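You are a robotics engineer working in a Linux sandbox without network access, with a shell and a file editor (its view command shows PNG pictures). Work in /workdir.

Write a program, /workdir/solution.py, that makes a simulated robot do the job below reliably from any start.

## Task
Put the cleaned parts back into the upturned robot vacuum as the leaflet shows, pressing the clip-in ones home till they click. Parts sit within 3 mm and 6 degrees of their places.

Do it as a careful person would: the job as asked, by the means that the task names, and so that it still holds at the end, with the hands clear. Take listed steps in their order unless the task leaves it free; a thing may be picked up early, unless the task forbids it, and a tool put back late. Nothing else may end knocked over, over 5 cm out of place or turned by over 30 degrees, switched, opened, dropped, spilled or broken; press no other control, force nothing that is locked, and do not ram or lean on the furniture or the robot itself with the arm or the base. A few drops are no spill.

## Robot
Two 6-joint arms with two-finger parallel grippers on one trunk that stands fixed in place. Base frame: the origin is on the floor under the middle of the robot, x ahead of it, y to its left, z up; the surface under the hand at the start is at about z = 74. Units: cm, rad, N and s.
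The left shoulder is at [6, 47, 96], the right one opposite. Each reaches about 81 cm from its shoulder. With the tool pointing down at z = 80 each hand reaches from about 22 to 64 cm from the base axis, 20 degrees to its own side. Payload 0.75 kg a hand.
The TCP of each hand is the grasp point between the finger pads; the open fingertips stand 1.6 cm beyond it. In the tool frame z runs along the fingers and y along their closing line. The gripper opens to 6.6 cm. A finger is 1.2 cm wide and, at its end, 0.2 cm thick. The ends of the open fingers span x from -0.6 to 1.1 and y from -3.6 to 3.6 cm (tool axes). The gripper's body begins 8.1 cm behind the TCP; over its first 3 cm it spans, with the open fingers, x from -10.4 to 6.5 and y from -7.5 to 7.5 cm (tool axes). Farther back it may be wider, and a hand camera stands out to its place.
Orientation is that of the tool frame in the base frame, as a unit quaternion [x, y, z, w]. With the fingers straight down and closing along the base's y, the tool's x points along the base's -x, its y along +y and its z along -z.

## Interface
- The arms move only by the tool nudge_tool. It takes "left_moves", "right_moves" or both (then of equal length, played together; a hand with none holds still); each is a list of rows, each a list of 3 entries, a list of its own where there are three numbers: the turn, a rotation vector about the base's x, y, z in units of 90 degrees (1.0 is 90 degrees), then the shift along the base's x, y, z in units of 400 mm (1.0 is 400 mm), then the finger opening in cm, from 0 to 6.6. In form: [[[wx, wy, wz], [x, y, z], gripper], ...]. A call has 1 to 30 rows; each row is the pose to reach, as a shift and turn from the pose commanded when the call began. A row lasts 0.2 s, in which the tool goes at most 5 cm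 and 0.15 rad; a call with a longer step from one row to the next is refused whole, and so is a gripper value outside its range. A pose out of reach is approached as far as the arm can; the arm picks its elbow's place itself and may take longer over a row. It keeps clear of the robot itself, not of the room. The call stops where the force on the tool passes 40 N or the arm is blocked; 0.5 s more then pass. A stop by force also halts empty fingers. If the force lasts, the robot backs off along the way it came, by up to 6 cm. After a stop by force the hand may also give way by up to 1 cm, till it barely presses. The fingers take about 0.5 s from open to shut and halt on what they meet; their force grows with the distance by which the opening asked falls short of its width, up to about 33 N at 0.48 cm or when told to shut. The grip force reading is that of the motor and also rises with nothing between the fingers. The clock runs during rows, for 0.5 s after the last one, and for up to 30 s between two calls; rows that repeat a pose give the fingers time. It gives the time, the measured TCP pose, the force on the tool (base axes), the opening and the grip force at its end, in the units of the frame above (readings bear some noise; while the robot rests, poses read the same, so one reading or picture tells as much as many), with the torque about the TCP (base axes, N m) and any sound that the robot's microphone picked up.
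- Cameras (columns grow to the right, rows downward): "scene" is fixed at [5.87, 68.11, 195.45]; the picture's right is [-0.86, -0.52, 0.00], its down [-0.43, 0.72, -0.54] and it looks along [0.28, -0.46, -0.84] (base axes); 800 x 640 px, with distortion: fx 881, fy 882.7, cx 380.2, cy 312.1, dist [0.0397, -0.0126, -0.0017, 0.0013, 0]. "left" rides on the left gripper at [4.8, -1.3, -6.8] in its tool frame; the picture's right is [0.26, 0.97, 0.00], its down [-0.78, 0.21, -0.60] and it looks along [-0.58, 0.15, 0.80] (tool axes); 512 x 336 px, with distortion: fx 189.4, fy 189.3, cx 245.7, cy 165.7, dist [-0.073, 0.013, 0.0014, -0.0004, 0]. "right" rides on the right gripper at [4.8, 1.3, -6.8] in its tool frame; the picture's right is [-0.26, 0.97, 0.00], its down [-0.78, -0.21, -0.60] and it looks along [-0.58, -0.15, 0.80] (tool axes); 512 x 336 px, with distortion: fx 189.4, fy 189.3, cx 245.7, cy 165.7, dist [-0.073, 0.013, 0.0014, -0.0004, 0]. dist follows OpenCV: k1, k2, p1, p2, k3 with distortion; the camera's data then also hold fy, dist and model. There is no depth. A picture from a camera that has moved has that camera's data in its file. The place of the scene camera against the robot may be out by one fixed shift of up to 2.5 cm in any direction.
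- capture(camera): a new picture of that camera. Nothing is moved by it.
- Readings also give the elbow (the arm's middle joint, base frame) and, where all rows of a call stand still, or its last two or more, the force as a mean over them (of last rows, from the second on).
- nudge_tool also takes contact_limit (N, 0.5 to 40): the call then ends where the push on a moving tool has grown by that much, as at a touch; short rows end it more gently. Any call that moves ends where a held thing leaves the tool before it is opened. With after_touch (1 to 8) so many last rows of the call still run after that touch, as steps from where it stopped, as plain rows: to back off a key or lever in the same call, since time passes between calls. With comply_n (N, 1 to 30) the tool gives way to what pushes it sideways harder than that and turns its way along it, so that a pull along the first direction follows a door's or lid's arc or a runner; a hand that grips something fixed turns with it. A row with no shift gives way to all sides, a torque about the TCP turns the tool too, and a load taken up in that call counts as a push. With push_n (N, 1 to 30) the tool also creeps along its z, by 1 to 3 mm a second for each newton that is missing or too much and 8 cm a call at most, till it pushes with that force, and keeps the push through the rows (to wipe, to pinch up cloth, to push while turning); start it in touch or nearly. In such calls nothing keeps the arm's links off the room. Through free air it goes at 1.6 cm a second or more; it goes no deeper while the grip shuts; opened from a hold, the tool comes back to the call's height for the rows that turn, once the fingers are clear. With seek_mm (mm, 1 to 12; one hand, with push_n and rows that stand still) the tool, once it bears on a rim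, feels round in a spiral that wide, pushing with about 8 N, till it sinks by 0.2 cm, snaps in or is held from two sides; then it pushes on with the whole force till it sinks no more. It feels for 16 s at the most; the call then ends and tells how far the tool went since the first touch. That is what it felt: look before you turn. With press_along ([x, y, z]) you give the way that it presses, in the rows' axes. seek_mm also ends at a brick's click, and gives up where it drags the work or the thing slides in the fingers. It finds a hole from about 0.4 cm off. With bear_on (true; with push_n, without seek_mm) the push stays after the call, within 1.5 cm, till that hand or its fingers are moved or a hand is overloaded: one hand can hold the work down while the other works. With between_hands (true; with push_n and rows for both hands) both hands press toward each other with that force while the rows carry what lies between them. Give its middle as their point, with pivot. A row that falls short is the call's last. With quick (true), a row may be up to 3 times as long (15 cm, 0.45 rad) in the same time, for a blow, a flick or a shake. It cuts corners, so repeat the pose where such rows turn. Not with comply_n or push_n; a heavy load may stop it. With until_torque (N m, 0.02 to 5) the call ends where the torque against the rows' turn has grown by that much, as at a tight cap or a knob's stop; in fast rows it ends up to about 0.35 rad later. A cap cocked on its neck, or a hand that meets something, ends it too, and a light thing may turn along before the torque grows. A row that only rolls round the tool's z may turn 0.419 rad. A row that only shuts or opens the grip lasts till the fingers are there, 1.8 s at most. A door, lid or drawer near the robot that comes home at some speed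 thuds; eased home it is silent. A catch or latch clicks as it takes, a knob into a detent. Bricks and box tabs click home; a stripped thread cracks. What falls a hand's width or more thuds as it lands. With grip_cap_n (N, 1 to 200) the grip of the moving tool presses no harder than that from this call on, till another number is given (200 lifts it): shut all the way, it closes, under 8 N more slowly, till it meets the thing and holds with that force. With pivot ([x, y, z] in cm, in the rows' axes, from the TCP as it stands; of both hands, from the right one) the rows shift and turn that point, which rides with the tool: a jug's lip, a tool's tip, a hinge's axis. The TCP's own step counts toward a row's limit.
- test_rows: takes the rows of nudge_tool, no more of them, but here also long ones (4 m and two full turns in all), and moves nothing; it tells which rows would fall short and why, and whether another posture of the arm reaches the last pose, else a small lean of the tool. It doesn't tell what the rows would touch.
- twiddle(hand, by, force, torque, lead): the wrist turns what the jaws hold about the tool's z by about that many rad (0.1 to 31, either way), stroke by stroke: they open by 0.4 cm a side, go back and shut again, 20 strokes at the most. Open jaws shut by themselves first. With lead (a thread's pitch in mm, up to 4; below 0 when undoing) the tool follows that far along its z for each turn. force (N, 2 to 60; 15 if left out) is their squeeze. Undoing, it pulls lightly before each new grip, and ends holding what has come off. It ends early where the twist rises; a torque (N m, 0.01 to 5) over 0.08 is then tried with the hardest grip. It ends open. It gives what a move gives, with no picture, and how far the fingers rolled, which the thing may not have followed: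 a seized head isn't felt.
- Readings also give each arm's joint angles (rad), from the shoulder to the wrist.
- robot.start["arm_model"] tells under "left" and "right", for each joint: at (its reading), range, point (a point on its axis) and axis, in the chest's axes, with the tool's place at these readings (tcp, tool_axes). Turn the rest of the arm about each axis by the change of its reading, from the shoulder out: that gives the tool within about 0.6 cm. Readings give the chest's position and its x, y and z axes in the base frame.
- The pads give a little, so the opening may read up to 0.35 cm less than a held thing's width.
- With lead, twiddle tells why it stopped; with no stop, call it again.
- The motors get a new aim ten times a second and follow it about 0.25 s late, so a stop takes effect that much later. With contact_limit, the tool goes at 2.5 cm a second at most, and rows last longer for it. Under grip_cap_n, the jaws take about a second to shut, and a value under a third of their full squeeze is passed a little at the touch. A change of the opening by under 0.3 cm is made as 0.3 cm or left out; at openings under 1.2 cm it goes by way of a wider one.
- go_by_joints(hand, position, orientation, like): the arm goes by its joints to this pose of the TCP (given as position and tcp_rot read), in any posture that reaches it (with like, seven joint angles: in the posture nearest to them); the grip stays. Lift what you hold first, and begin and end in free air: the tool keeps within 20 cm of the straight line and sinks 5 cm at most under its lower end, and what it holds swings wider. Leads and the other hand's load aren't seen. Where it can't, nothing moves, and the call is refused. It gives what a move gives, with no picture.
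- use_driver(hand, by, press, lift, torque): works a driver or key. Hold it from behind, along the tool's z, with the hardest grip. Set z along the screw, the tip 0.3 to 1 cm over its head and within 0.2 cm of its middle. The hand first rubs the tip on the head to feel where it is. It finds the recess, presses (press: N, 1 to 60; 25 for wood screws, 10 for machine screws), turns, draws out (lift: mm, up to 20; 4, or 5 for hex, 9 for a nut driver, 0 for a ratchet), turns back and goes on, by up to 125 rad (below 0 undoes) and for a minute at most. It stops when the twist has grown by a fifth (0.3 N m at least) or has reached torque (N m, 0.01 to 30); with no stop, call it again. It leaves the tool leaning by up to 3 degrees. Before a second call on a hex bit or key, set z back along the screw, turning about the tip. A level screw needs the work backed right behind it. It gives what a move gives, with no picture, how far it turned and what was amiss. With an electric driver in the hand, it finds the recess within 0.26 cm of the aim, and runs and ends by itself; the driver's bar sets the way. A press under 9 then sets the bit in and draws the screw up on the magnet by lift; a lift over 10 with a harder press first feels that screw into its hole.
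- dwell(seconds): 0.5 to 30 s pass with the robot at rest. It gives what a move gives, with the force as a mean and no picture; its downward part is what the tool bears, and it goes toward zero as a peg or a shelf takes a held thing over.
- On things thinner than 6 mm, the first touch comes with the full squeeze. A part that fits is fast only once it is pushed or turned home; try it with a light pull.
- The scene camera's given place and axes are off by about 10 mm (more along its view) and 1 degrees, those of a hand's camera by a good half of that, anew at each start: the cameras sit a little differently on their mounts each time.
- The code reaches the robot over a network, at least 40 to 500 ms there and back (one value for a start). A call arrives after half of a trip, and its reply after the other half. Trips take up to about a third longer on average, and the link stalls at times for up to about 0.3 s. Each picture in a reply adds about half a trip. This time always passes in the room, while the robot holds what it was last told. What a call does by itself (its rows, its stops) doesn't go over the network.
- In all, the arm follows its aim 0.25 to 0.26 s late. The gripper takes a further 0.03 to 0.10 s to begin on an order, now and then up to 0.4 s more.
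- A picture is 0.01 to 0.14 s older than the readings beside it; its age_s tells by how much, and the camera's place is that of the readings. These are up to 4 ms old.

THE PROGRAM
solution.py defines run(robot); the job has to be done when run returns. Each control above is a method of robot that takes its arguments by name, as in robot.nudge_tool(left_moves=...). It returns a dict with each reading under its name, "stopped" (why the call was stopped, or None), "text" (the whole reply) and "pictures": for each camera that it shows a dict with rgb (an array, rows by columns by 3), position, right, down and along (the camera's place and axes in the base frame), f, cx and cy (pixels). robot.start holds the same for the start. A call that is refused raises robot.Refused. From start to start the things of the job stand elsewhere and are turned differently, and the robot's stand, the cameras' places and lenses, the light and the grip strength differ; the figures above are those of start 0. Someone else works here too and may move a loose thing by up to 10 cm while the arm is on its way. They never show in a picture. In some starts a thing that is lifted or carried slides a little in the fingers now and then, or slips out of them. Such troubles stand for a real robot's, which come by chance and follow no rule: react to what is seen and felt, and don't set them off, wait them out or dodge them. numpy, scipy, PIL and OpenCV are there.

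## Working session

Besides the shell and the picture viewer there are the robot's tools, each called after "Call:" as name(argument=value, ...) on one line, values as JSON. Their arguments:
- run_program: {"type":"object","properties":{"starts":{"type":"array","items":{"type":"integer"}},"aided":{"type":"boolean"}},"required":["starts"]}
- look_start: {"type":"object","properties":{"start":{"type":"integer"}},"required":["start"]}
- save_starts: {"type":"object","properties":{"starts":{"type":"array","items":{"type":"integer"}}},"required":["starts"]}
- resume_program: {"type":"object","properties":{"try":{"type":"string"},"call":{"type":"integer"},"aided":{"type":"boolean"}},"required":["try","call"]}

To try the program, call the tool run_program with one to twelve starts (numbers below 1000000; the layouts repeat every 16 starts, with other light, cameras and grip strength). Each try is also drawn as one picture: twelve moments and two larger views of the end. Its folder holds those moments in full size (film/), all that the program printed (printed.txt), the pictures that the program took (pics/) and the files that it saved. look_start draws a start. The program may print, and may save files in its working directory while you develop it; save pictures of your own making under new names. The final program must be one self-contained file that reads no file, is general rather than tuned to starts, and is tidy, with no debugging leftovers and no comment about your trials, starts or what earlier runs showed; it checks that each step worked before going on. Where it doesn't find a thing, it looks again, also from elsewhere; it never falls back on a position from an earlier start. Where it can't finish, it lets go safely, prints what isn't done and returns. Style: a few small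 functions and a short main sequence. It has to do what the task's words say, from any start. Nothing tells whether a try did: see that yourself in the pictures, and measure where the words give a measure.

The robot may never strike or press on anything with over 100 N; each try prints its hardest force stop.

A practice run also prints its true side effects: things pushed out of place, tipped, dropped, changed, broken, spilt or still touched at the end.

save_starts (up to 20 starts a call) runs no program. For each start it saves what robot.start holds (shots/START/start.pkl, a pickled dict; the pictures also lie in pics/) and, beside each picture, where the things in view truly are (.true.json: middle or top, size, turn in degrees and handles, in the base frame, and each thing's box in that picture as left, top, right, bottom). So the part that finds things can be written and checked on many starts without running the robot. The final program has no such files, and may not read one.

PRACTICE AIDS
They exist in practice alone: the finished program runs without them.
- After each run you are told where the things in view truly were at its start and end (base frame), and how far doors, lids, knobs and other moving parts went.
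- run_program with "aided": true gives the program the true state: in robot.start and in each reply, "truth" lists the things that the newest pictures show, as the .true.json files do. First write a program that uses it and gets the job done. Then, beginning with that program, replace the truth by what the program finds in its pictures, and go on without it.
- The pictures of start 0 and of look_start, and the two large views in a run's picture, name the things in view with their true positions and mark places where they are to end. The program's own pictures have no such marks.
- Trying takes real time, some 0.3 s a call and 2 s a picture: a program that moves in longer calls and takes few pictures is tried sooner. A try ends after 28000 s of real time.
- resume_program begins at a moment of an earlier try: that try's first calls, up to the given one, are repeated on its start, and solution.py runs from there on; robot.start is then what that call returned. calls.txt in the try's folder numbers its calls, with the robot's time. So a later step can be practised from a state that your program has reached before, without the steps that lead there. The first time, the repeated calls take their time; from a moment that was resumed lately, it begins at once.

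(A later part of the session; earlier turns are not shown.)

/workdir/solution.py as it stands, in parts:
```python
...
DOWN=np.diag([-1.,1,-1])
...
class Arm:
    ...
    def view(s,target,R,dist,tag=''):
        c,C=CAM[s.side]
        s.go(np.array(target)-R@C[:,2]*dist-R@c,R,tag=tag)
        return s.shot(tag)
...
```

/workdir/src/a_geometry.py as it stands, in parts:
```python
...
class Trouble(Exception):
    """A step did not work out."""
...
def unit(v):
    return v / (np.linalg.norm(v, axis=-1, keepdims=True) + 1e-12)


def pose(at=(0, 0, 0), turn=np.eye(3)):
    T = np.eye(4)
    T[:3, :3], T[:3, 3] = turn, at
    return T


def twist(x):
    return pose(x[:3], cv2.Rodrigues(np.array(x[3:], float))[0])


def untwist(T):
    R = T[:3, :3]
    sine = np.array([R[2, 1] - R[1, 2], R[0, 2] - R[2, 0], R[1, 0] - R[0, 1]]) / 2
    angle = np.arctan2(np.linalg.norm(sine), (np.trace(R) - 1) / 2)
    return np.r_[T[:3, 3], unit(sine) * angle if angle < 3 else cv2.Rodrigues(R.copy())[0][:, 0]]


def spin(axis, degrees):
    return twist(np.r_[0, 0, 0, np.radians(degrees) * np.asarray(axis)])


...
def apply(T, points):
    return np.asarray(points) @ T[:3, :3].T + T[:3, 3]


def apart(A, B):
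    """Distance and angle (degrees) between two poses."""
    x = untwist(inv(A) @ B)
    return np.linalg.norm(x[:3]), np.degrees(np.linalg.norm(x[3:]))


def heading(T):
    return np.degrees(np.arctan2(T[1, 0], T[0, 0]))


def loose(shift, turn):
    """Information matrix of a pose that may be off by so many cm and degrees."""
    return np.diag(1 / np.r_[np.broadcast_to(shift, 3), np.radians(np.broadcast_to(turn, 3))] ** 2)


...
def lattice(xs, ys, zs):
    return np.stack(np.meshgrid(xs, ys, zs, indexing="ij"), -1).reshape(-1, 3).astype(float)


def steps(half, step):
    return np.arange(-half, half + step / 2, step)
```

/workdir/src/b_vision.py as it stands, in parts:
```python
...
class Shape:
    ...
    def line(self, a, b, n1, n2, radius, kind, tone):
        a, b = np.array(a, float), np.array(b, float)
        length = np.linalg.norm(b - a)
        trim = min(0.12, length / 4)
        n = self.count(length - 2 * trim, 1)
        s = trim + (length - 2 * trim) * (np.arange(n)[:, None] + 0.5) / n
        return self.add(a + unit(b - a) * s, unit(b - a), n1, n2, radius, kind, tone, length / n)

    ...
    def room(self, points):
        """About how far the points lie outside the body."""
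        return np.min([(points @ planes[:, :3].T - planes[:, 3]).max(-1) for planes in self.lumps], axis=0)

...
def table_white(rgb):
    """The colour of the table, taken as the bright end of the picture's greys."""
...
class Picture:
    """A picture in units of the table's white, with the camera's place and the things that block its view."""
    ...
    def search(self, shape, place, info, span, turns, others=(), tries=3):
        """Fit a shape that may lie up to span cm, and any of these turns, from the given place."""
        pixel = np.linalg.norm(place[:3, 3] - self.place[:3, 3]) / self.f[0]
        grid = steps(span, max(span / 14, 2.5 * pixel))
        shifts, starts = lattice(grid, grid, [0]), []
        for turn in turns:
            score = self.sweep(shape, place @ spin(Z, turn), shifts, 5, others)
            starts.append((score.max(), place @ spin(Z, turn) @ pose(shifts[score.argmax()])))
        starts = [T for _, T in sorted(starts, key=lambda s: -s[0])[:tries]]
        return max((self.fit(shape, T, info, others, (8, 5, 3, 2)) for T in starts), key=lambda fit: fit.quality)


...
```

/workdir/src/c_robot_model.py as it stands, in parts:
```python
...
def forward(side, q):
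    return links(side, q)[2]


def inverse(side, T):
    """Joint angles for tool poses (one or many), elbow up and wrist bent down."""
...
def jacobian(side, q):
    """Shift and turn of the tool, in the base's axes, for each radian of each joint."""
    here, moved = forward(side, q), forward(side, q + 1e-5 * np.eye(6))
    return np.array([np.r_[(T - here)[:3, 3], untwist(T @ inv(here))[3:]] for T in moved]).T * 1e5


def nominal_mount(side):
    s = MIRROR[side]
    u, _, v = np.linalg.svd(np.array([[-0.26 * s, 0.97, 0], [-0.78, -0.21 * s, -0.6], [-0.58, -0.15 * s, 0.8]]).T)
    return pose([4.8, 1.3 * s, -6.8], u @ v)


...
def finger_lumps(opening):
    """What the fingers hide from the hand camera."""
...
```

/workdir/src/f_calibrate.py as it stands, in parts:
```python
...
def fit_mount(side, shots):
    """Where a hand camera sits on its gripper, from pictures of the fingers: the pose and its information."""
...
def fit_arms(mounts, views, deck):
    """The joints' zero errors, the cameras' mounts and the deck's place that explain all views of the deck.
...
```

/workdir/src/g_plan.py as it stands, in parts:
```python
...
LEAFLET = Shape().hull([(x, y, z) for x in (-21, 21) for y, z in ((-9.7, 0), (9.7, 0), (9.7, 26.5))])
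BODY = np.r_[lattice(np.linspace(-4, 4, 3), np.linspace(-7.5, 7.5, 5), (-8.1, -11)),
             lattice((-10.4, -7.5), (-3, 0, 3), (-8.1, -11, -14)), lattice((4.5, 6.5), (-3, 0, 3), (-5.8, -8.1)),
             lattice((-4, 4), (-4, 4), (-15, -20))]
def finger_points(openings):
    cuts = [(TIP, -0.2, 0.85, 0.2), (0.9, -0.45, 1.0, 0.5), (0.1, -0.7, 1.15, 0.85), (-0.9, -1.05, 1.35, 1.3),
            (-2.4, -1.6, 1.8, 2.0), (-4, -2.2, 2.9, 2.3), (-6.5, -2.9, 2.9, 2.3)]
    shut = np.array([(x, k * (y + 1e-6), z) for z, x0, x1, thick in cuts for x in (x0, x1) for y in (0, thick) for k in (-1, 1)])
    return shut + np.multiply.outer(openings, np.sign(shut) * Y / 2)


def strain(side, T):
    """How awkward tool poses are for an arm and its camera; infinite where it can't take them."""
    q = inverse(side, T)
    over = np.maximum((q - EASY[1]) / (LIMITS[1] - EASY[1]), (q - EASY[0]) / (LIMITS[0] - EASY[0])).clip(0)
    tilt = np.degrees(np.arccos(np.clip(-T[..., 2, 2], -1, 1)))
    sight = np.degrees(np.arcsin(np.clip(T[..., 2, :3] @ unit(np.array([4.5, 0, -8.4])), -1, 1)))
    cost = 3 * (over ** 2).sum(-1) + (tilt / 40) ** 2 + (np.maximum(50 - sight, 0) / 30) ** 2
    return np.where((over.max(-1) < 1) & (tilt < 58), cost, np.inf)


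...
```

```bash
cd /workdir/src && python3 - <<'E'
s=open('g_plan.py').read()
s=s.replace("lattice((4.5, 6.5), (-3, 0, 3), (-5.8, -8.1)),","lattice((6.5,), (-3, 0, 3), (-7.5, -9)), lattice((4.8,), (-3, 0, 3), (-6.2,)),")
s=s.replace("    return np.where((over.max(-1) < 1) & (tilt < 58), cost, np.inf)","    lowest = T[..., 2, 3] + (T[..., 2, :3] @ BODY.T).min(-1)\n    return np.where((over.max(-1) < 1) & (tilt < 58) & (lowest > TABLE + 0.5), cost, np.inf)")
open('g_plan.py','w').write(s)
E
cat > h_arm.py <<'E'


# ---------------------------------------------------------------- moving an arm

FRICTION = np.radians([0.33, 0.65, 0.62, 0.27, 0.16, 0.26])   # how far a joint trails its command
JITTER = np.radians([0.05, 0.12, 0.16, 0.1, 0.06, 0.1])       # how far off a joint's step comes out
CRUISE = 87.5                                                 # what a hand carries travels above this height


def quaternion_pose(at, q):
    sine = np.linalg.norm(q[:3])
    return twist(np.r_[at, unit(np.array(q[:3])) * 2 * np.arctan2(sine, q[3])])


def raised(T, height):
    return pose(height * Z) @ T


class Arm:
    """One arm with its camera. Its tool pose is the true one: the readings with the joints' zero errors added."""

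    def __init__(self, robot, side):
        self.robot, self.side, self.opening, self.heard = robot, side, WIDE, ""
        self.zero, self.mount, self.slack = np.zeros(6), nominal_mount(side), np.zeros(6)
        self.whites = [table_white(robot.start["pictures"][side]["rgb"])]
        self.read(robot.start)
        self.aim = self.q.copy()

    @property
    def tool(self):
        return forward(self.side, self.q + self.zero)

    def read(self, reply):
        self.q = inverse(self.side, quaternion_pose(reply[self.side + "_position"], reply[self.side + "_tcp_rot"]))
        self.width, self.force = reply[self.side + "_gripper_width"], np.array(reply[self.side + "_ft_force"])

    def rows(self, path):
        begin = forward(self.side, self.aim)
        return [[list(untwist(T @ inv(begin))[3:] / (np.pi / 2)), list((T - begin)[:3, 3] / 40), float(self.opening)]
                for T in forward(self.side, np.array(path))]

    def send(self, path, **options):
        """Command these joint angles, one set a row. Tells whether all rows were run."""
        for first in range(0, len(path), 20):
            part, before = path[first:first + 20], self.q
            reply = self.robot.nudge_tool(**{self.side + "_moves": self.rows(part)}, **options)
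            self.read(reply)
            self.reply, self.heard = reply, self.heard + reply["text"]
            if reply["stopped"] or any("out of reach" in key for key in reply) or "push_n" in options:
                self.aim, self.slack = self.q.copy(), np.zeros(6)
                return False
            way = np.sign(part[-1] - (part[-3] if len(part) > 2 else self.aim))
            self.slack = np.clip(self.slack + (part[-1] - self.aim) - (self.q - before), -FRICTION, FRICTION)
            self.slack = np.where(np.abs(self.q - before) > np.radians(0.12), np.where(way, way, np.sign(self.q - before)) * FRICTION, self.slack)
            self.aim = part[-1]
        return True

    def follow(self, stops, pace=3.0, **options):
        """Go through these true joint angles, taking up each joint's friction where it starts or turns back."""
        here, lead, path = self.q + self.zero, self.aim - self.q - self.zero - self.slack, [self.aim]
        slack = self.slack
        for stop in stops:
            slack = np.where(np.abs(stop - here) > np.radians(0.02), np.sign(stop - here) * FRICTION, slack)
            begin, end, here = path[-1], stop + lead + slack, stop
            poses = forward(self.side, np.linspace(begin, end, 9))
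            far, turn = np.max([apart(a, b) for a, b in zip(poses, poses[1:])], axis=0) * 8
            path += list(np.linspace(begin, end, 1 + int(np.ceil(max(far / pace, turn / (2.4 * pace), 1e-6))))[1:])
        return self.send(path[1:] + path[-1:], **options)

    def slide(self, goal, pace=2.0, **options):
        """Go to a pose nearby in a straight line."""
        begin = self.tool
        n = 1 + int(apart(begin, goal)[0] / pace)
        return self.follow([inverse(self.side, begin @ twist(untwist(inv(begin) @ goal) * k / n)) for k in range(1, n + 1)], pace, **options)

    def travel(self, goal, load=np.zeros((0, 3))):
        """Go up, over and down to a pose. load holds points of what the hand carries, in the tool's frame."""
        points = np.r_[finger_points(self.opening), BODY, load]

        def lifted(T):
            return raised(T, max(0, CRUISE - apply(T, points)[:, 2].min()))

        def upward(T):
            return [raised(T, h) for h in np.linspace(0, (lifted(T) - T)[2, 3], 5)]

        begin = self.tool
        if apart(begin, goal)[0] < 4 and apart(begin, goal)[1] < 12:
            return self.slide(goal)
        ends = inverse(self.side, np.array([lifted(begin), lifted(goal)]))
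        over = [lifted(T) for T in forward(self.side, np.linspace(*ends, 2 + int(np.abs(ends[1] - ends[0]).max() / 0.22)))]
        poses = upward(begin)[1:] + over[1:-1] + upward(goal)[::-1]
        poses = [T for T, last in zip(poses, [begin] + poses) if apart(T, last)[0] + apart(T, last)[1] > 0.01]
        if not self.follow(inverse(self.side, np.array(poses))):
            raise Trouble(f"the {self.side} arm was stopped on its way")

    def settle(self, goal, point=TIP * Z, side=0.04, height=0.12, tilt=0.7, turn=0.5, tries=7):
        """Bring a point of the tool's frame to its place, by the joints that can do it most exactly."""
        weight = 1 / np.r_[side, side, height, np.radians([tilt, tilt, turn])]
        for attempt in range(tries + 1):
            tool = self.tool
            error = weight * np.r_[apply(goal, point) - apply(tool, point), untwist(goal @ inv(tool))[3:]]
            J = jacobian(self.side, self.q + self.zero)
            J[:3] += np.cross(J[3:].T, tool[:3, :3] @ point).T
            J, choices = J * weight[:, None], []
            for used in np.ndindex(*[2] * 6):
                step = np.linalg.lstsq(J * used, error, rcond=None)[0] * used
                choices.append((((error - J @ step) ** 2).sum() + ((J * JITTER * used) ** 2).sum(), step))
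            step = min(choices, key=lambda choice: choice[0])[1]
            if np.abs(error).max() < 1 or attempt == tries or not step.any():
                return np.abs(error).max()
            self.follow([self.q + self.zero + step])

    def grip(self, opening, rows=4, **options):
        self.opening = opening
        self.send([self.aim] * rows, **options)

    def look(self):
        data = self.robot.capture(camera=self.side)["pictures"][self.side]
        self.whites.append(table_white(data["rgb"]))
        picture = Picture(data, np.percentile(self.whites[:25], 65, axis=0), self.tool @ self.mount)
        picture.blocks = [(finger_lumps(self.width), self.tool, 0.1)]
        return picture

    def facing(self, target, distance, roll=0, pitch=0, turn=0):
        """The tool pose that shows the target above the fingers, leaning against the arm's own plane."""
        way = np.asarray(target) - SHOULDER[self.side]
        T = spin(Z, np.degrees(np.arctan2(way[1], way[0]))) @ spin(X, roll) @ spin(Y, -pitch) @ DOWN @ spin(Z, turn)
        return pose(target - apply(T @ self.mount, distance * unit(np.array([0, -0.4, 1])))) @ T

    def park(self):
        self.opening = WIDE
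        self.travel(pose((33, -48 * MIRROR[self.side], 99)) @ DOWN)
E
cat >> f_calibrate.py <<'E'


def find_deck(arm):
    """Look ahead of the robot for the vacuum, from more places and for more turns if need be."""
    for turns in (steps(15, 5), steps(180, 6)):
        for x, y in ((42, -4), (52, -4), (42, 10), (42, -18)):
            arm.travel(arm.facing((x, y, TABLE + DECK_HEIGHT), 32, pitch=5 if x < 50 else 20))
            picture = arm.look()
            guess = pose((x, y, TABLE + DECK_HEIGHT)) @ spin(Z, -90)
            fit = picture.search(DECK, guess, loose(2, 5), 16, turns, tries=6)
            fit = picture.fit(DECK, fit.place, loose(2, 5), (), (8, 5, 3, 2))
            if fit.quality > 0.6 and fit.amount > 100:
                return pose((*fit.place[:2, 3], TABLE + DECK_HEIGHT)) @ spin(Z, heading(fit.place))
    raise Trouble("the vacuum is nowhere to be seen")


def calibrate(arms):
    """Learn each camera's mount and each joint's zero error from views of the deck. Gives the deck's place."""
    mounts, views, deck = {}, [], None
    for arm in arms:
        shots = []
        for opening in (WIDE, 4.4, 2.2):
            arm.grip(opening, 3)
            shots.append((arm.look(), arm.width))
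        mounts[arm.side] = fit_mount(arm.side, shots)
        arm.mount = mounts[arm.side][0]
        arm.park()
    for arm in arms:
        deck = find_deck(arm) if deck is None else deck
        target = deck[:3, 3] + 4 * unit((SHOULDER[arm.side] - deck[:3, 3]) * [1, 1, 0])
        for roll, pitch, turn in ((0, 0, 0), (20, 25, -60), (-20, 10, -125), (0, -15, -30), (-20, 25, 60), (20, 10, 125), (0, 35, 20)):
            choices = [arm.facing(target, far, roll, pitch + more, turn) for more in (0, 10, 20, 30) for far in (22, 27)]
            choices = [T for T in choices if strain(arm.side, T) < 7 and apply(T, TIP * Z)[2] > CRUISE - 3]
            if choices:
                arm.travel(choices[0])
                picture = arm.look()
                fit = picture.search(DECK, deck, loose(2, 5), 5, steps(8, 4))
                fit = picture.fit(DECK, fit.place, loose(2, 5), (), (6, 4, 3, 2))
                if fit.quality > 0.55:
                    views.append((arm.side, arm.q, inv(picture.place) @ fit.place, fit.info))
        arm.park()
    found, deck, errors = fit_arms(mounts, views, deck)
    for arm in arms:
        arm.zero, arm.mount = found[arm.side]
        if sum(view[0] == arm.side and error < 5 for view, error in zip(views, errors)) < 3:
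            raise Trouble(f"the {arm.side} arm could not be calibrated")
    return deck
E
python3 - <<'E'
s=open('/workdir/src/b_vision.py').read()
s=s.replace("grid = steps(span, max(span / 14, 2.5 * pixel))","grid = steps(span, 3 * pixel)")
open('/workdir/src/b_vision.py','w').write(s)
E
cd ../dev && cat > hooks.py <<'E'


# ======== dev hooks
import pickle, time
np.set_printoptions(precision=2, suppress=True, linewidth=200)
LOG = []
NCALL = [0]
def note(*a):
    print('[%d]' % NCALL[0], *a)
class Spy:
    def __init__(s, robot): s._r = robot
    def __getattr__(s, k):
        v = getattr(s._r, k)
        if k in ('start', 'Refused') or not callable(v): return v
        def call(**kw):
            r = v(**kw); NCALL[0] += 1
            keep = {a: b for a, b in r.items() if a not in ('pictures',)}
            if k == 'capture':
                d = dict(list(r['pictures'].values())[0]); d['png'] = cv2.imencode('.png', np.asarray(d.pop('rgb')))[1].tobytes(); keep['pic'] = d
            LOG.append(dict(n=NCALL[0], call=k, args=kw, r=keep)); return r
        return call
_look = Arm.look
def look(self):
    p = _look(self); LOG[-1].update(side=self.side, place=p.place.copy(), tool=self.tool, w=self.width, white=np.percentile(self.whites[:25], 65, axis=0)); p.n = NCALL[0]; return p
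Arm.look = look
_send = Arm.send
def send(self, path, **o):
    ok = _send(self, path, **o); LOG[-1].update(side=self.side, aim=path[-1], q=self.q.copy(), tool=self.tool); return ok
Arm.send = send
def save(): pickle.dump(LOG, open('log.pkl', 'wb'))
E
cat > build.sh <<'E'
#!/bin/bash
# build.sh [dev tail files...]
cd /workdir; cat src/[a-z]_*.py "$@" > solution.py; python3 -c "import ast;ast.parse(open('solution.py').read())" && wc -l solution.py
E
chmod +x build.sh; cat > exp1.py <<'E'
def run(robot):
    robot=Spy(robot); arms=[Arm(robot,s) for s in('left','right')]; L,R=arms
    try:
        deck=calibrate(arms); note('deck',deck[:3,3],heading(deck),[np.degrees(a.zero) for a in arms])
        rng=np.random.default_rng(0)
        # stand probing
        P=[]
        R.travel(pose((30,-35,90))@DOWN)
        while len(P)<160:
            T=pose((rng.uniform(19,28),rng.uniform(-45,-20),76.3))@spin(Z,rng.uniform(-180,180))@spin(Y,rng.uniform(-45,45))@DOWN
            if not np.isfinite(strain('right',T)): continue
            q=inverse('right',T); top=inverse('right',raised(T,12)); path=list(np.linspace(R.aim,top,8))[1:]+[inverse('right',raised(T,h)) for h in np.arange(11,-0.1,-1)]
            if max(apart(forward('right',R.aim),A)[1] for A in forward('right',np.array(path)))>170: continue
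            r=robot.test_rows(right_moves=R.rows(path)); P.append((T,r['text']))
        pickle.dump(P,open('stand.pkl','wb')); note(P[0][1]); R.park()
        # servo
        for k in range(6):
            a=L if k<3 else R
            if k==3: L.park()
            while True:
                T=pose(apply(deck,[rng.uniform(-9,9),rng.uniform(-9,9),4]))@spin(Z,rng.choice([0,90,-90,180]))@spin(Y,rng.uniform(-40,40))@DOWN
                if strain(a.side,T)<5: break
            a.travel(raised(T,3)); out=[]
            for h in (3,0.5,0.0):
                if h<3: a.slide(raised(T,h),1.0)
                e0=(a.tool-raised(T,h))[:3,3]; n=NCALL[0]; e=a.settle(raised(T,h)); out.append('%s n%d e%.1f'%(e0,NCALL[0]-n,e))
            note(a.side,*out)
        # press on the deck
        for at,pitch in(((6,-6,0),10),((9,4.5+0,0),40)):
            tip=apply(deck,at); way=tip-SHOULDER['right']; T=pose(tip)@spin(Z,np.degrees(np.arctan2(way[1],way[0])))@spin(Y,-pitch)@DOWN@pose((-0.33,0,-TIP)); T=raised(T,0.49*np.sin(np.radians(pitch)))
            R.opening=0; R.travel(raised(T,1.5)); R.settle(raised(T,1.0),side=0.1)
            for h in (0.5,0,-0.5,-1,-2,-3,-4):
                a0=R.aim.copy(); R.send([inverse('right',raised(forward('right',R.aim),-0.5 if h>-1.5 else -1))]*3)
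                note('h',h,'tip',(R.tool-T)[:3,3],'rot',np.degrees(untwist(R.tool@inv(T))[3:]),'F',R.force,'lag',np.degrees(R.aim-R.q),R.reply['stopped'])
            R.send([inverse('right',raised(forward('right',R.aim),h)) for h in(1.5,3,4.5,5.5,5.5)]); R.settle(raised(T,0.3),side=0.1)
            R.send([R.aim]*10,push_n=28,press_along=[0,0,-1]); note('push',(R.tool-T)[:3,3],R.force,R.reply['text'][-400:])
            R.send([R.aim]*3); note('after',(R.tool-T)[:3,3],R.force)
            R.slide(raised(T,5)); note('up',(R.tool-T)[:3,3],R.force)
        # drag the vacuum by the battery bay
        tip=apply(deck,(2.5,-8,-1.5)); way=tip-SHOULDER['right']; T=pose(tip)@spin(Z,np.degrees(np.arctan2(way[1],way[0])))@DOWN@pose((-0.33,0,-TIP))
        R.travel(raised(T,4)); R.settle(raised(T,3),side=0.1); R.slide(T)
        for k in range(7):
            R.send([inverse('right',pose(-unit(way*[1,1,0]))@forward('right',R.aim))]*3); note('drag',(R.tool-T)[:3,3],R.force,R.reply['stopped'])
            if R.reply['stopped']: break
        R.aim=R.aim; R.send([inverse('right',pose(unit(way*[1,1,0])*(k+1-np.linalg.norm((R.tool-T)[:2,3]))*f)@forward('right',R.aim)) for f in(.25,.5,.75,1)]) if not R.reply['stopped'] else 0
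        R.slide(raised(R.tool,6)); R.park()
        # leaflet close-ups
        c=deck[:3,3]+[30,30,0]
        for dy,z in((-14,79),(-4,79),(6,79),(-14,87),(-4,87),(6,87),(15,87),(-14,94),(-4,94),(6,94)):
            tgt=np.array([c[0]-9.7+(z-74)*0.73,c[1]+dy,z]); ch=[T for T in(pose(tgt-apply(spin(Y,-p)@DOWN@L.mount,d*unit(np.array([0,-0.55,1]))))@spin(Y,-p)@DOWN for d in(15,18,22) for p in(25,35,45,15)) if np.isfinite(strain('left',T)) and LEAFLET.room(apply(inv(pose((c[0],c[1],74))@spin(Z,-90)),apply(T,np.r_[BODY,finger_points(6.6)]))).min()>1.5]
            if ch: L.slide(ch[0]) if apart(L.tool,ch[0])[0]<14 else L.travel(ch[0]); L.look()
        L.park()
    finally: save()
E
./build.sh dev/hooks.py dev/exp1.py
```

```text
980 solution.py
```

Call:
run_program(starts=[1], aided=true)

```text
start 1: the program ran to its end; ended at 470 s after 420 calls; force stops 1, the hardest at 40 N; side effects: none; picture: runs/007_start1/film.png
truly, at the start (base frame, cm): robot vacuum middle [46.2, -8.4, 77.9], turned -89.0 degrees; battery pack middle [41.3, 14.5, 75.0], turned -124.0 degrees; brush roller middle [28.1, -36.5, 75.4], turned 105.0 degrees; brush roller middle [34.8, -33.7, 75.4], turned -86.0 degrees; foam filter middle [35.3, -52.6, 74.6], turned 18.0 degrees; pleated filter middle [47.0, -52.6, 74.7], turned -41.0 degrees; battery cover middle [32.7, 38.8, 74.5], turned 10.0 degrees; drive wheel unit middle [42.0, 25.1, 75.6], turned -141.0 degrees; drive wheel unit middle [47.6, 38.8, 75.6], turned -31.0 degrees; swivel caster middle [32.8, 27.9, 75.7], turned -37.0 degrees; side brush middle [56.2, 17.3, 74.8], turned 81.0 degrees; side brush middle [56.1, 36.4, 74.8], turned 50.0 degrees; roller guard middle [43.9, -35.9, 75.2],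 turned -101.0 degrees; dust cassette middle [62.6, -32.1, 76.0], turned -157.0 degrees; cassette lid middle [57.5, -51.2, 74.5], turned 109.0 degrees; leaflet middle [74.0, 22.0, 87.3], turned -90.0 degrees
truly, at the end (base frame, cm): robot vacuum middle [44.7, -8.9, 77.9], turned -82.0 degrees; battery pack middle [41.3, 14.5, 75.0], turned -124.0 degrees; brush roller middle [28.1, -36.5, 75.4], turned 105.0 degrees; brush roller middle [34.8, -33.7, 75.4], turned -86.0 degrees; foam filter middle [35.3, -52.6, 74.6], turned 18.0 degrees; pleated filter middle [47.0, -52.6, 74.7], turned -41.0 degrees; battery cover middle [32.7, 38.8, 74.5], turned 10.0 degrees; drive wheel unit middle [42.0, 25.1, 75.6], turned -141.0 degrees; swivel caster middle [32.8, 27.9, 75.7], turned -37.0 degrees; side brush middle [56.2, 17.3, 74.8], turned 81.0 degrees; side brush middle [56.1, 36.4, 74.8], turned 50.0 degrees; roller guard middle [43.9, -35.9, 75.2], turned -101.0 degrees; dust cassette middle [62.6, -32.1, 76.0], turned -157.0 degrees; cassette lid middle [57.5, -51.2, 74.5], turned 109.0 degrees
ow 3 (right hand): the force on the tool passed its limit at 40 N (the readings are from after the stop); the commanded pose is now the measured one
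[368] push [0.33 0.22 0.02] [-7.3 -8.2 32.6] torque: [-0.42, 0.49, 0.01]
right_gripper_width: 0.0
right_gripper_force: 0.0
right_joint angles: [0.773, 0.482, 0.0, 1.719, -0.042, 0.721, -0.031]
right_elbow: [19.71, -33.6, 119.8]
right joints allow a turn about the tool's z of: [2.967, -2.967]
chest position: [-0.07, -0.01, 96.02]
chest axes: [[1.0, 0.0, 0.0007], [0.0, 1.0, 0.0001], [-0.0007, -0.0001, 1.0]]
stops so far: 1, the hardest at 40 N
[369] after [0.34 0.22 0.02] [-8.  -7.7 31.4]
[370] up [-0.77 -0.5   2.26] [-0.1 -0.8 -3.2]
[376] h 0.5 tip [ 0.21 -0.02  0.56] rot [ 0.08 -0.13  0.09] F [-1.6 -0.4  1.7] lag [-0.41 -2.27 -0.63  2.04  0.68 -1.96] None
[377] h 0 tip [ 0.23 -0.05  0.18] rot [ 0.24 -0.2   0.  ] F [-1.   0.1  2.3] lag [-0.36 -2.14 -0.66  1.22  0.72 -1.24] None
[378] h -0.5 tip [ 0.3  -0.08 -0.39] rot [ 0.26 -0.21 -0.12] F [-0.8  0.   2. ] lag [-0.28 -2.32 -0.52  1.21  0.77 -1.28] None
[379] h -1 tip [ 0.43 -0.22 -0.72] rot [ 0.22 -0.46 -0.33] F [ 0.1 -0.3  1.9] lag [-0.16 -2.13 -0.51  5.16  0.77 -5.17] None
[380] h -2 tip [ 0.51 -0.35 -1.77] rot [ 0.05 -0.4  -0.25] F [ 0.  -0.3  2.1] lag [ 0.05 -2.25 -0.34  3.58  0.58 -3.31] None
[381] h -3 tip [ 0.97  0.04 -1.67] rot [ 1.13 -2.38  0.04] F [-6.5 -3.9 13.2] lag [ -0.03  -1.49  -0.21 -13.41  -0.57  13.96] None
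[382] h -4 tip [ 1.29  0.31 -1.65] rot [ 1.65 -3.69  0.07] F [-11.   -7.8  23. ] lag [  -0.2    -0.61   -0.01  355.38   -0.89 -354.75] None
[389] push [ 0.5  -0.23 -1.99] [-7.3 -5.8 11.9] 082]
right_elbow: [23.1, -35.49, 118.61]
right hand out of reach, approached as far as the arm can: row 6 (row 6: the arm can't take that pose from this posture; short by 0.0 cm and 0.0 rad)
right joints allow a turn about the tool's z of: [6.109, -5.934]
chest position: [-0.03, -0.0, 95.98]
chest axes: [[1.0, 0.0, 0.0003], [0.0, 1.0, 0.0], [-0.0003, 0.0, 1.0]]
stops so far: 1, the hardest at 40 N
[390] after [ 0.5  -0.18 -1.99] [-6.7 -5.5 10.5]
[391] up [-0.12 -0.23  3.6 ] [-0.2  0.3 -4.7]
[397] drag [ 0.12 -0.06  1.51] [ 4.3  5.6 14.2] None
[398] drag [-0.26 -0.53  1.53] [ 7.6  8.8 11.8] None
[399] drag [-0.9  -1.23  1.55] [ 9.2  8.6 12.7] None
[400] drag [-1.56 -1.98  1.54] [ 8.1  7.8 12.1] None
[401] drag [-2.23 -2.71  1.53] [10.   7.9 12.5] None
[402] drag [-2.89 -3.45  1.52] [ 7.4  7.9 12.5] None
[403] drag [-3.42 -4.02  1.56] [ 9.3  8.8 12.5] None
```

```bash
cd /workdir; ls; ls src dev runs; wc -l src/*
```

```text
dev
pics
runs
shots
solution.py
src
start0
dev:
an1.py
an2.py
ba.py
base0.py
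build.sh
calib_logs.py
crops.py
depth.py
exp1.py
feas.py
fing.pkl
fitarm.py
fitfing.py
fitfing2.py
fitfing3.py
fitparts.py
fitvac.py
frames.pkl
hooks.py
layouts.py
lib.py
obl.py
show.py
tones.py
v0.py
vac.pkl

runs:
002_start1
003_start0
004_start8
005_start1
005_start6
006_start0
007_start1

src:
a_geometry.py
b_vision.py
c_robot_model.py
d_deck.py
f_calibrate.py
g_plan.py
h_arm.py
   76 src/a_geometry.py
  265 src/b_vision.py
   89 src/c_robot_model.py
  141 src/d_deck.py
  103 src/f_calibrate.py
   91 src/g_plan.py
  132 src/h_arm.py
  897 total
```

```bash
cd /workdir; cut -c1-260 runs/007_start1/printed.txt | head -120
```

```text
[52] deck [46.26 -8.36 81.08] -89.14205540270913 [array([ 0.07, -0.07,  0.01, -0.17, -0.34,  0.91]), array([-0.97, -0.08, -0.31,  2.65,  0.67,  1.45])]
[213] every row is in reach
[237] left [-0.45  0.1  -1.75] n7 e2.1 [ 0.42 -0.13  1.19] n7 e5.0 [0.19 0.17 0.4 ] n5 e1.0
[261] left [-0.21 -0.49  0.4 ] n7 e1.2 [-0.17  0.12 -0.32] n7 e3.7 [ 0.21 -0.03  0.76] n7 e1.2
[287] left [-0.05 -0.19  0.37] n7 e5.3 [-0.25  0.3  -0.38] n7 e4.0 [ 0.02 -0.22  0.52] n7 e3.9
[314] right [-0.59 -0.08 -1.1 ] n7 e4.0 [-0.    0.09  0.1 ] n7 e6.7 [-0.01  0.15  0.26] n7 e4.7
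[329] right [0.32 0.25 0.04] n4 e0.9 [-0.05  0.05  0.22] n7 e1.6 [ 0.02 -0.01 -0.04] n0 e0.7
[354] right [-0.24  0.31  0.07] n7 e3.8 [-0.09 -0.11 -0.15] n7 e4.0 [0.04 0.2  0.9 ] n7 e2.0
[358] h 0.5 tip [0.06 0.04 0.8 ] rot [-0.02 -0.42  0.43] F [ 4.6  2.3 -0.7] lag [ 0.78 -0.15 -0.29 -1.65 -0.26  2.07] None
[359] h 0 tip [0.18 0.14 0.78] rot [ 0.36 -0.76  0.42] F [2.8 2.  1. ] lag [ 0.8   0.35 -0.14 -1.76 -0.4   2.2 ] None
[360] h -0.5 tip [0.21 0.19 0.59] rot [ 0.62 -1.15  0.39] F [0.9 0.2 2.5] lag [ 0.75  0.84 -0.33 -1.69 -0.23  2.12] None
[361] h -1 tip [0.15 0.13 0.04] rot [ 0.56 -1.06  0.36] F [ 0.4 -0.7  3.5] lag [ 0.75  0.87 -0.5  -1.77 -0.2   2.18] None
[362] h -2 tip [0.19 0.15 0.03] rot [ 0.9  -1.32  0.4 ] F [-4.9 -4.8 19.4] lag [ 0.81  2.1  -0.45 -2.04 -1.06  2.55] None
[363] h -3 tip [0.54 0.42 0.05] rot [ 1.67 -2.36  0.25] F [-7.1 -7.2 29.4] lag [ 0.79  3.18 -0.22 -1.91 -1.08  2.39] None
[364] h -4 tip [1.03 0.61 0.1 ] rot [ 2.59 -3.37 -0.05] F [ 2.8  1.9 -0.4] lag [0. 0. 0. 0. 0. 0.] stopped in row 3 (right hand): the force on the tool passed its limit at 40 N (the readings are from after the stop); the commanded pose is now the measured one
[368] push [0.33 0.22 0.02] [-7.3 -8.2 32.6] torque: [-0.42, 0.49, 0.01]
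right_gripper_width: 0.0
right_gripper_force: 0.0
right_joint angles: [0.773, 0.482, 0.0, 1.719, -0.042, 0.721, -0.031]
right_elbow: [19.71, -33.6, 119.8]
right joints allow a turn about the tool's z of: [2.967, -2.967]
chest position: [-0.07, -0.01, 96.02]
chest axes: [[1.0, 0.0, 0.0007], [0.0, 1.0, 0.0001], [-0.0007, -0.0001, 1.0]]
stops so far: 1, the hardest at 40 N
[369] after [0.34 0.22 0.02] [-8.  -7.7 31.4]
[370] up [-0.77 -0.5   2.26] [-0.1 -0.8 -3.2]
[376] h 0.5 tip [ 0.21 -0.02  0.56] rot [ 0.08 -0.13  0.09] F [-1.6 -0.4  1.7] lag [-0.41 -2.27 -0.63  2.04  0.68 -1.96] None
[377] h 0 tip [ 0.23 -0.05  0.18] rot [ 0.24 -0.2   0.  ] F [-1.   0.1  2.3] lag [-0.36 -2.14 -0.66  1.22  0.72 -1.24] None
[378] h -0.5 tip [ 0.3  -0.08 -0.39] rot [ 0.26 -0.21 -0.12] F [-0.8  0.   2. ] lag [-0.28 -2.32 -0.52  1.21  0.77 -1.28] None
[379] h -1 tip [ 0.43 -0.22 -0.72] rot [ 0.22 -0.46 -0.33] F [ 0.1 -0.3  1.9] lag [-0.16 -2.13 -0.51  5.16  0.77 -5.17] None
[380] h -2 tip [ 0.51 -0.35 -1.77] rot [ 0.05 -0.4  -0.25] F [ 0.  -0.3  2.1] lag [ 0.05 -2.25 -0.34  3.58  0.58 -3.31] None
[381] h -3 tip [ 0.97  0.04 -1.67] rot [ 1.13 -2.38  0.04] F [-6.5 -3.9 13.2] lag [ -0.03  -1.49  -0.21 -13.41  -0.57  13.96] None
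[382] h -4 tip [ 1.29  0.31 -1.65] rot [ 1.65 -3.69  0.07] F [-11.   -7.8  23. ] lag [  -0.2    -0.61   -0.01  355.38   -0.89 -354.75] None
[389] push [ 0.5  -0.23 -1.99] [-7.3 -5.8 11.9] 082]
right_elbow: [23.1, -35.49, 118.61]
right hand out of reach, approached as far as the arm can: row 6 (row 6: the arm can't take that pose from this posture; short by 0.0 cm and 0.0 rad)
right joints allow a turn about the tool's z of: [6.109, -5.934]
chest position: [-0.03, -0.0, 95.98]
chest axes: [[1.0, 0.0, 0.0003], [0.0, 1.0, 0.0], [-0.0003, 0.0, 1.0]]
stops so far: 1, the hardest at 40 N
[390] after [ 0.5  -0.18 -1.99] [-6.7 -5.5 10.5]
[391] up [-0.12 -0.23  3.6 ] [-0.2  0.3 -4.7]
[397] drag [ 0.12 -0.06  1.51] [ 4.3  5.6 14.2] None
[398] drag [-0.26 -0.53  1.53] [ 7.6  8.8 11.8] None
[399] drag [-0.9  -1.23  1.55] [ 9.2  8.6 12.7] None
[400] drag [-1.56 -1.98  1.54] [ 8.1  7.8 12.1] None
[401] drag [-2.23 -2.71  1.53] [10.   7.9 12.5] None
[402] drag [-2.89 -3.45  1.52] [ 7.4  7.9 12.5] None
[403] drag [-3.42 -4.02  1.56] [ 9.3  8.8 12.5] None
```

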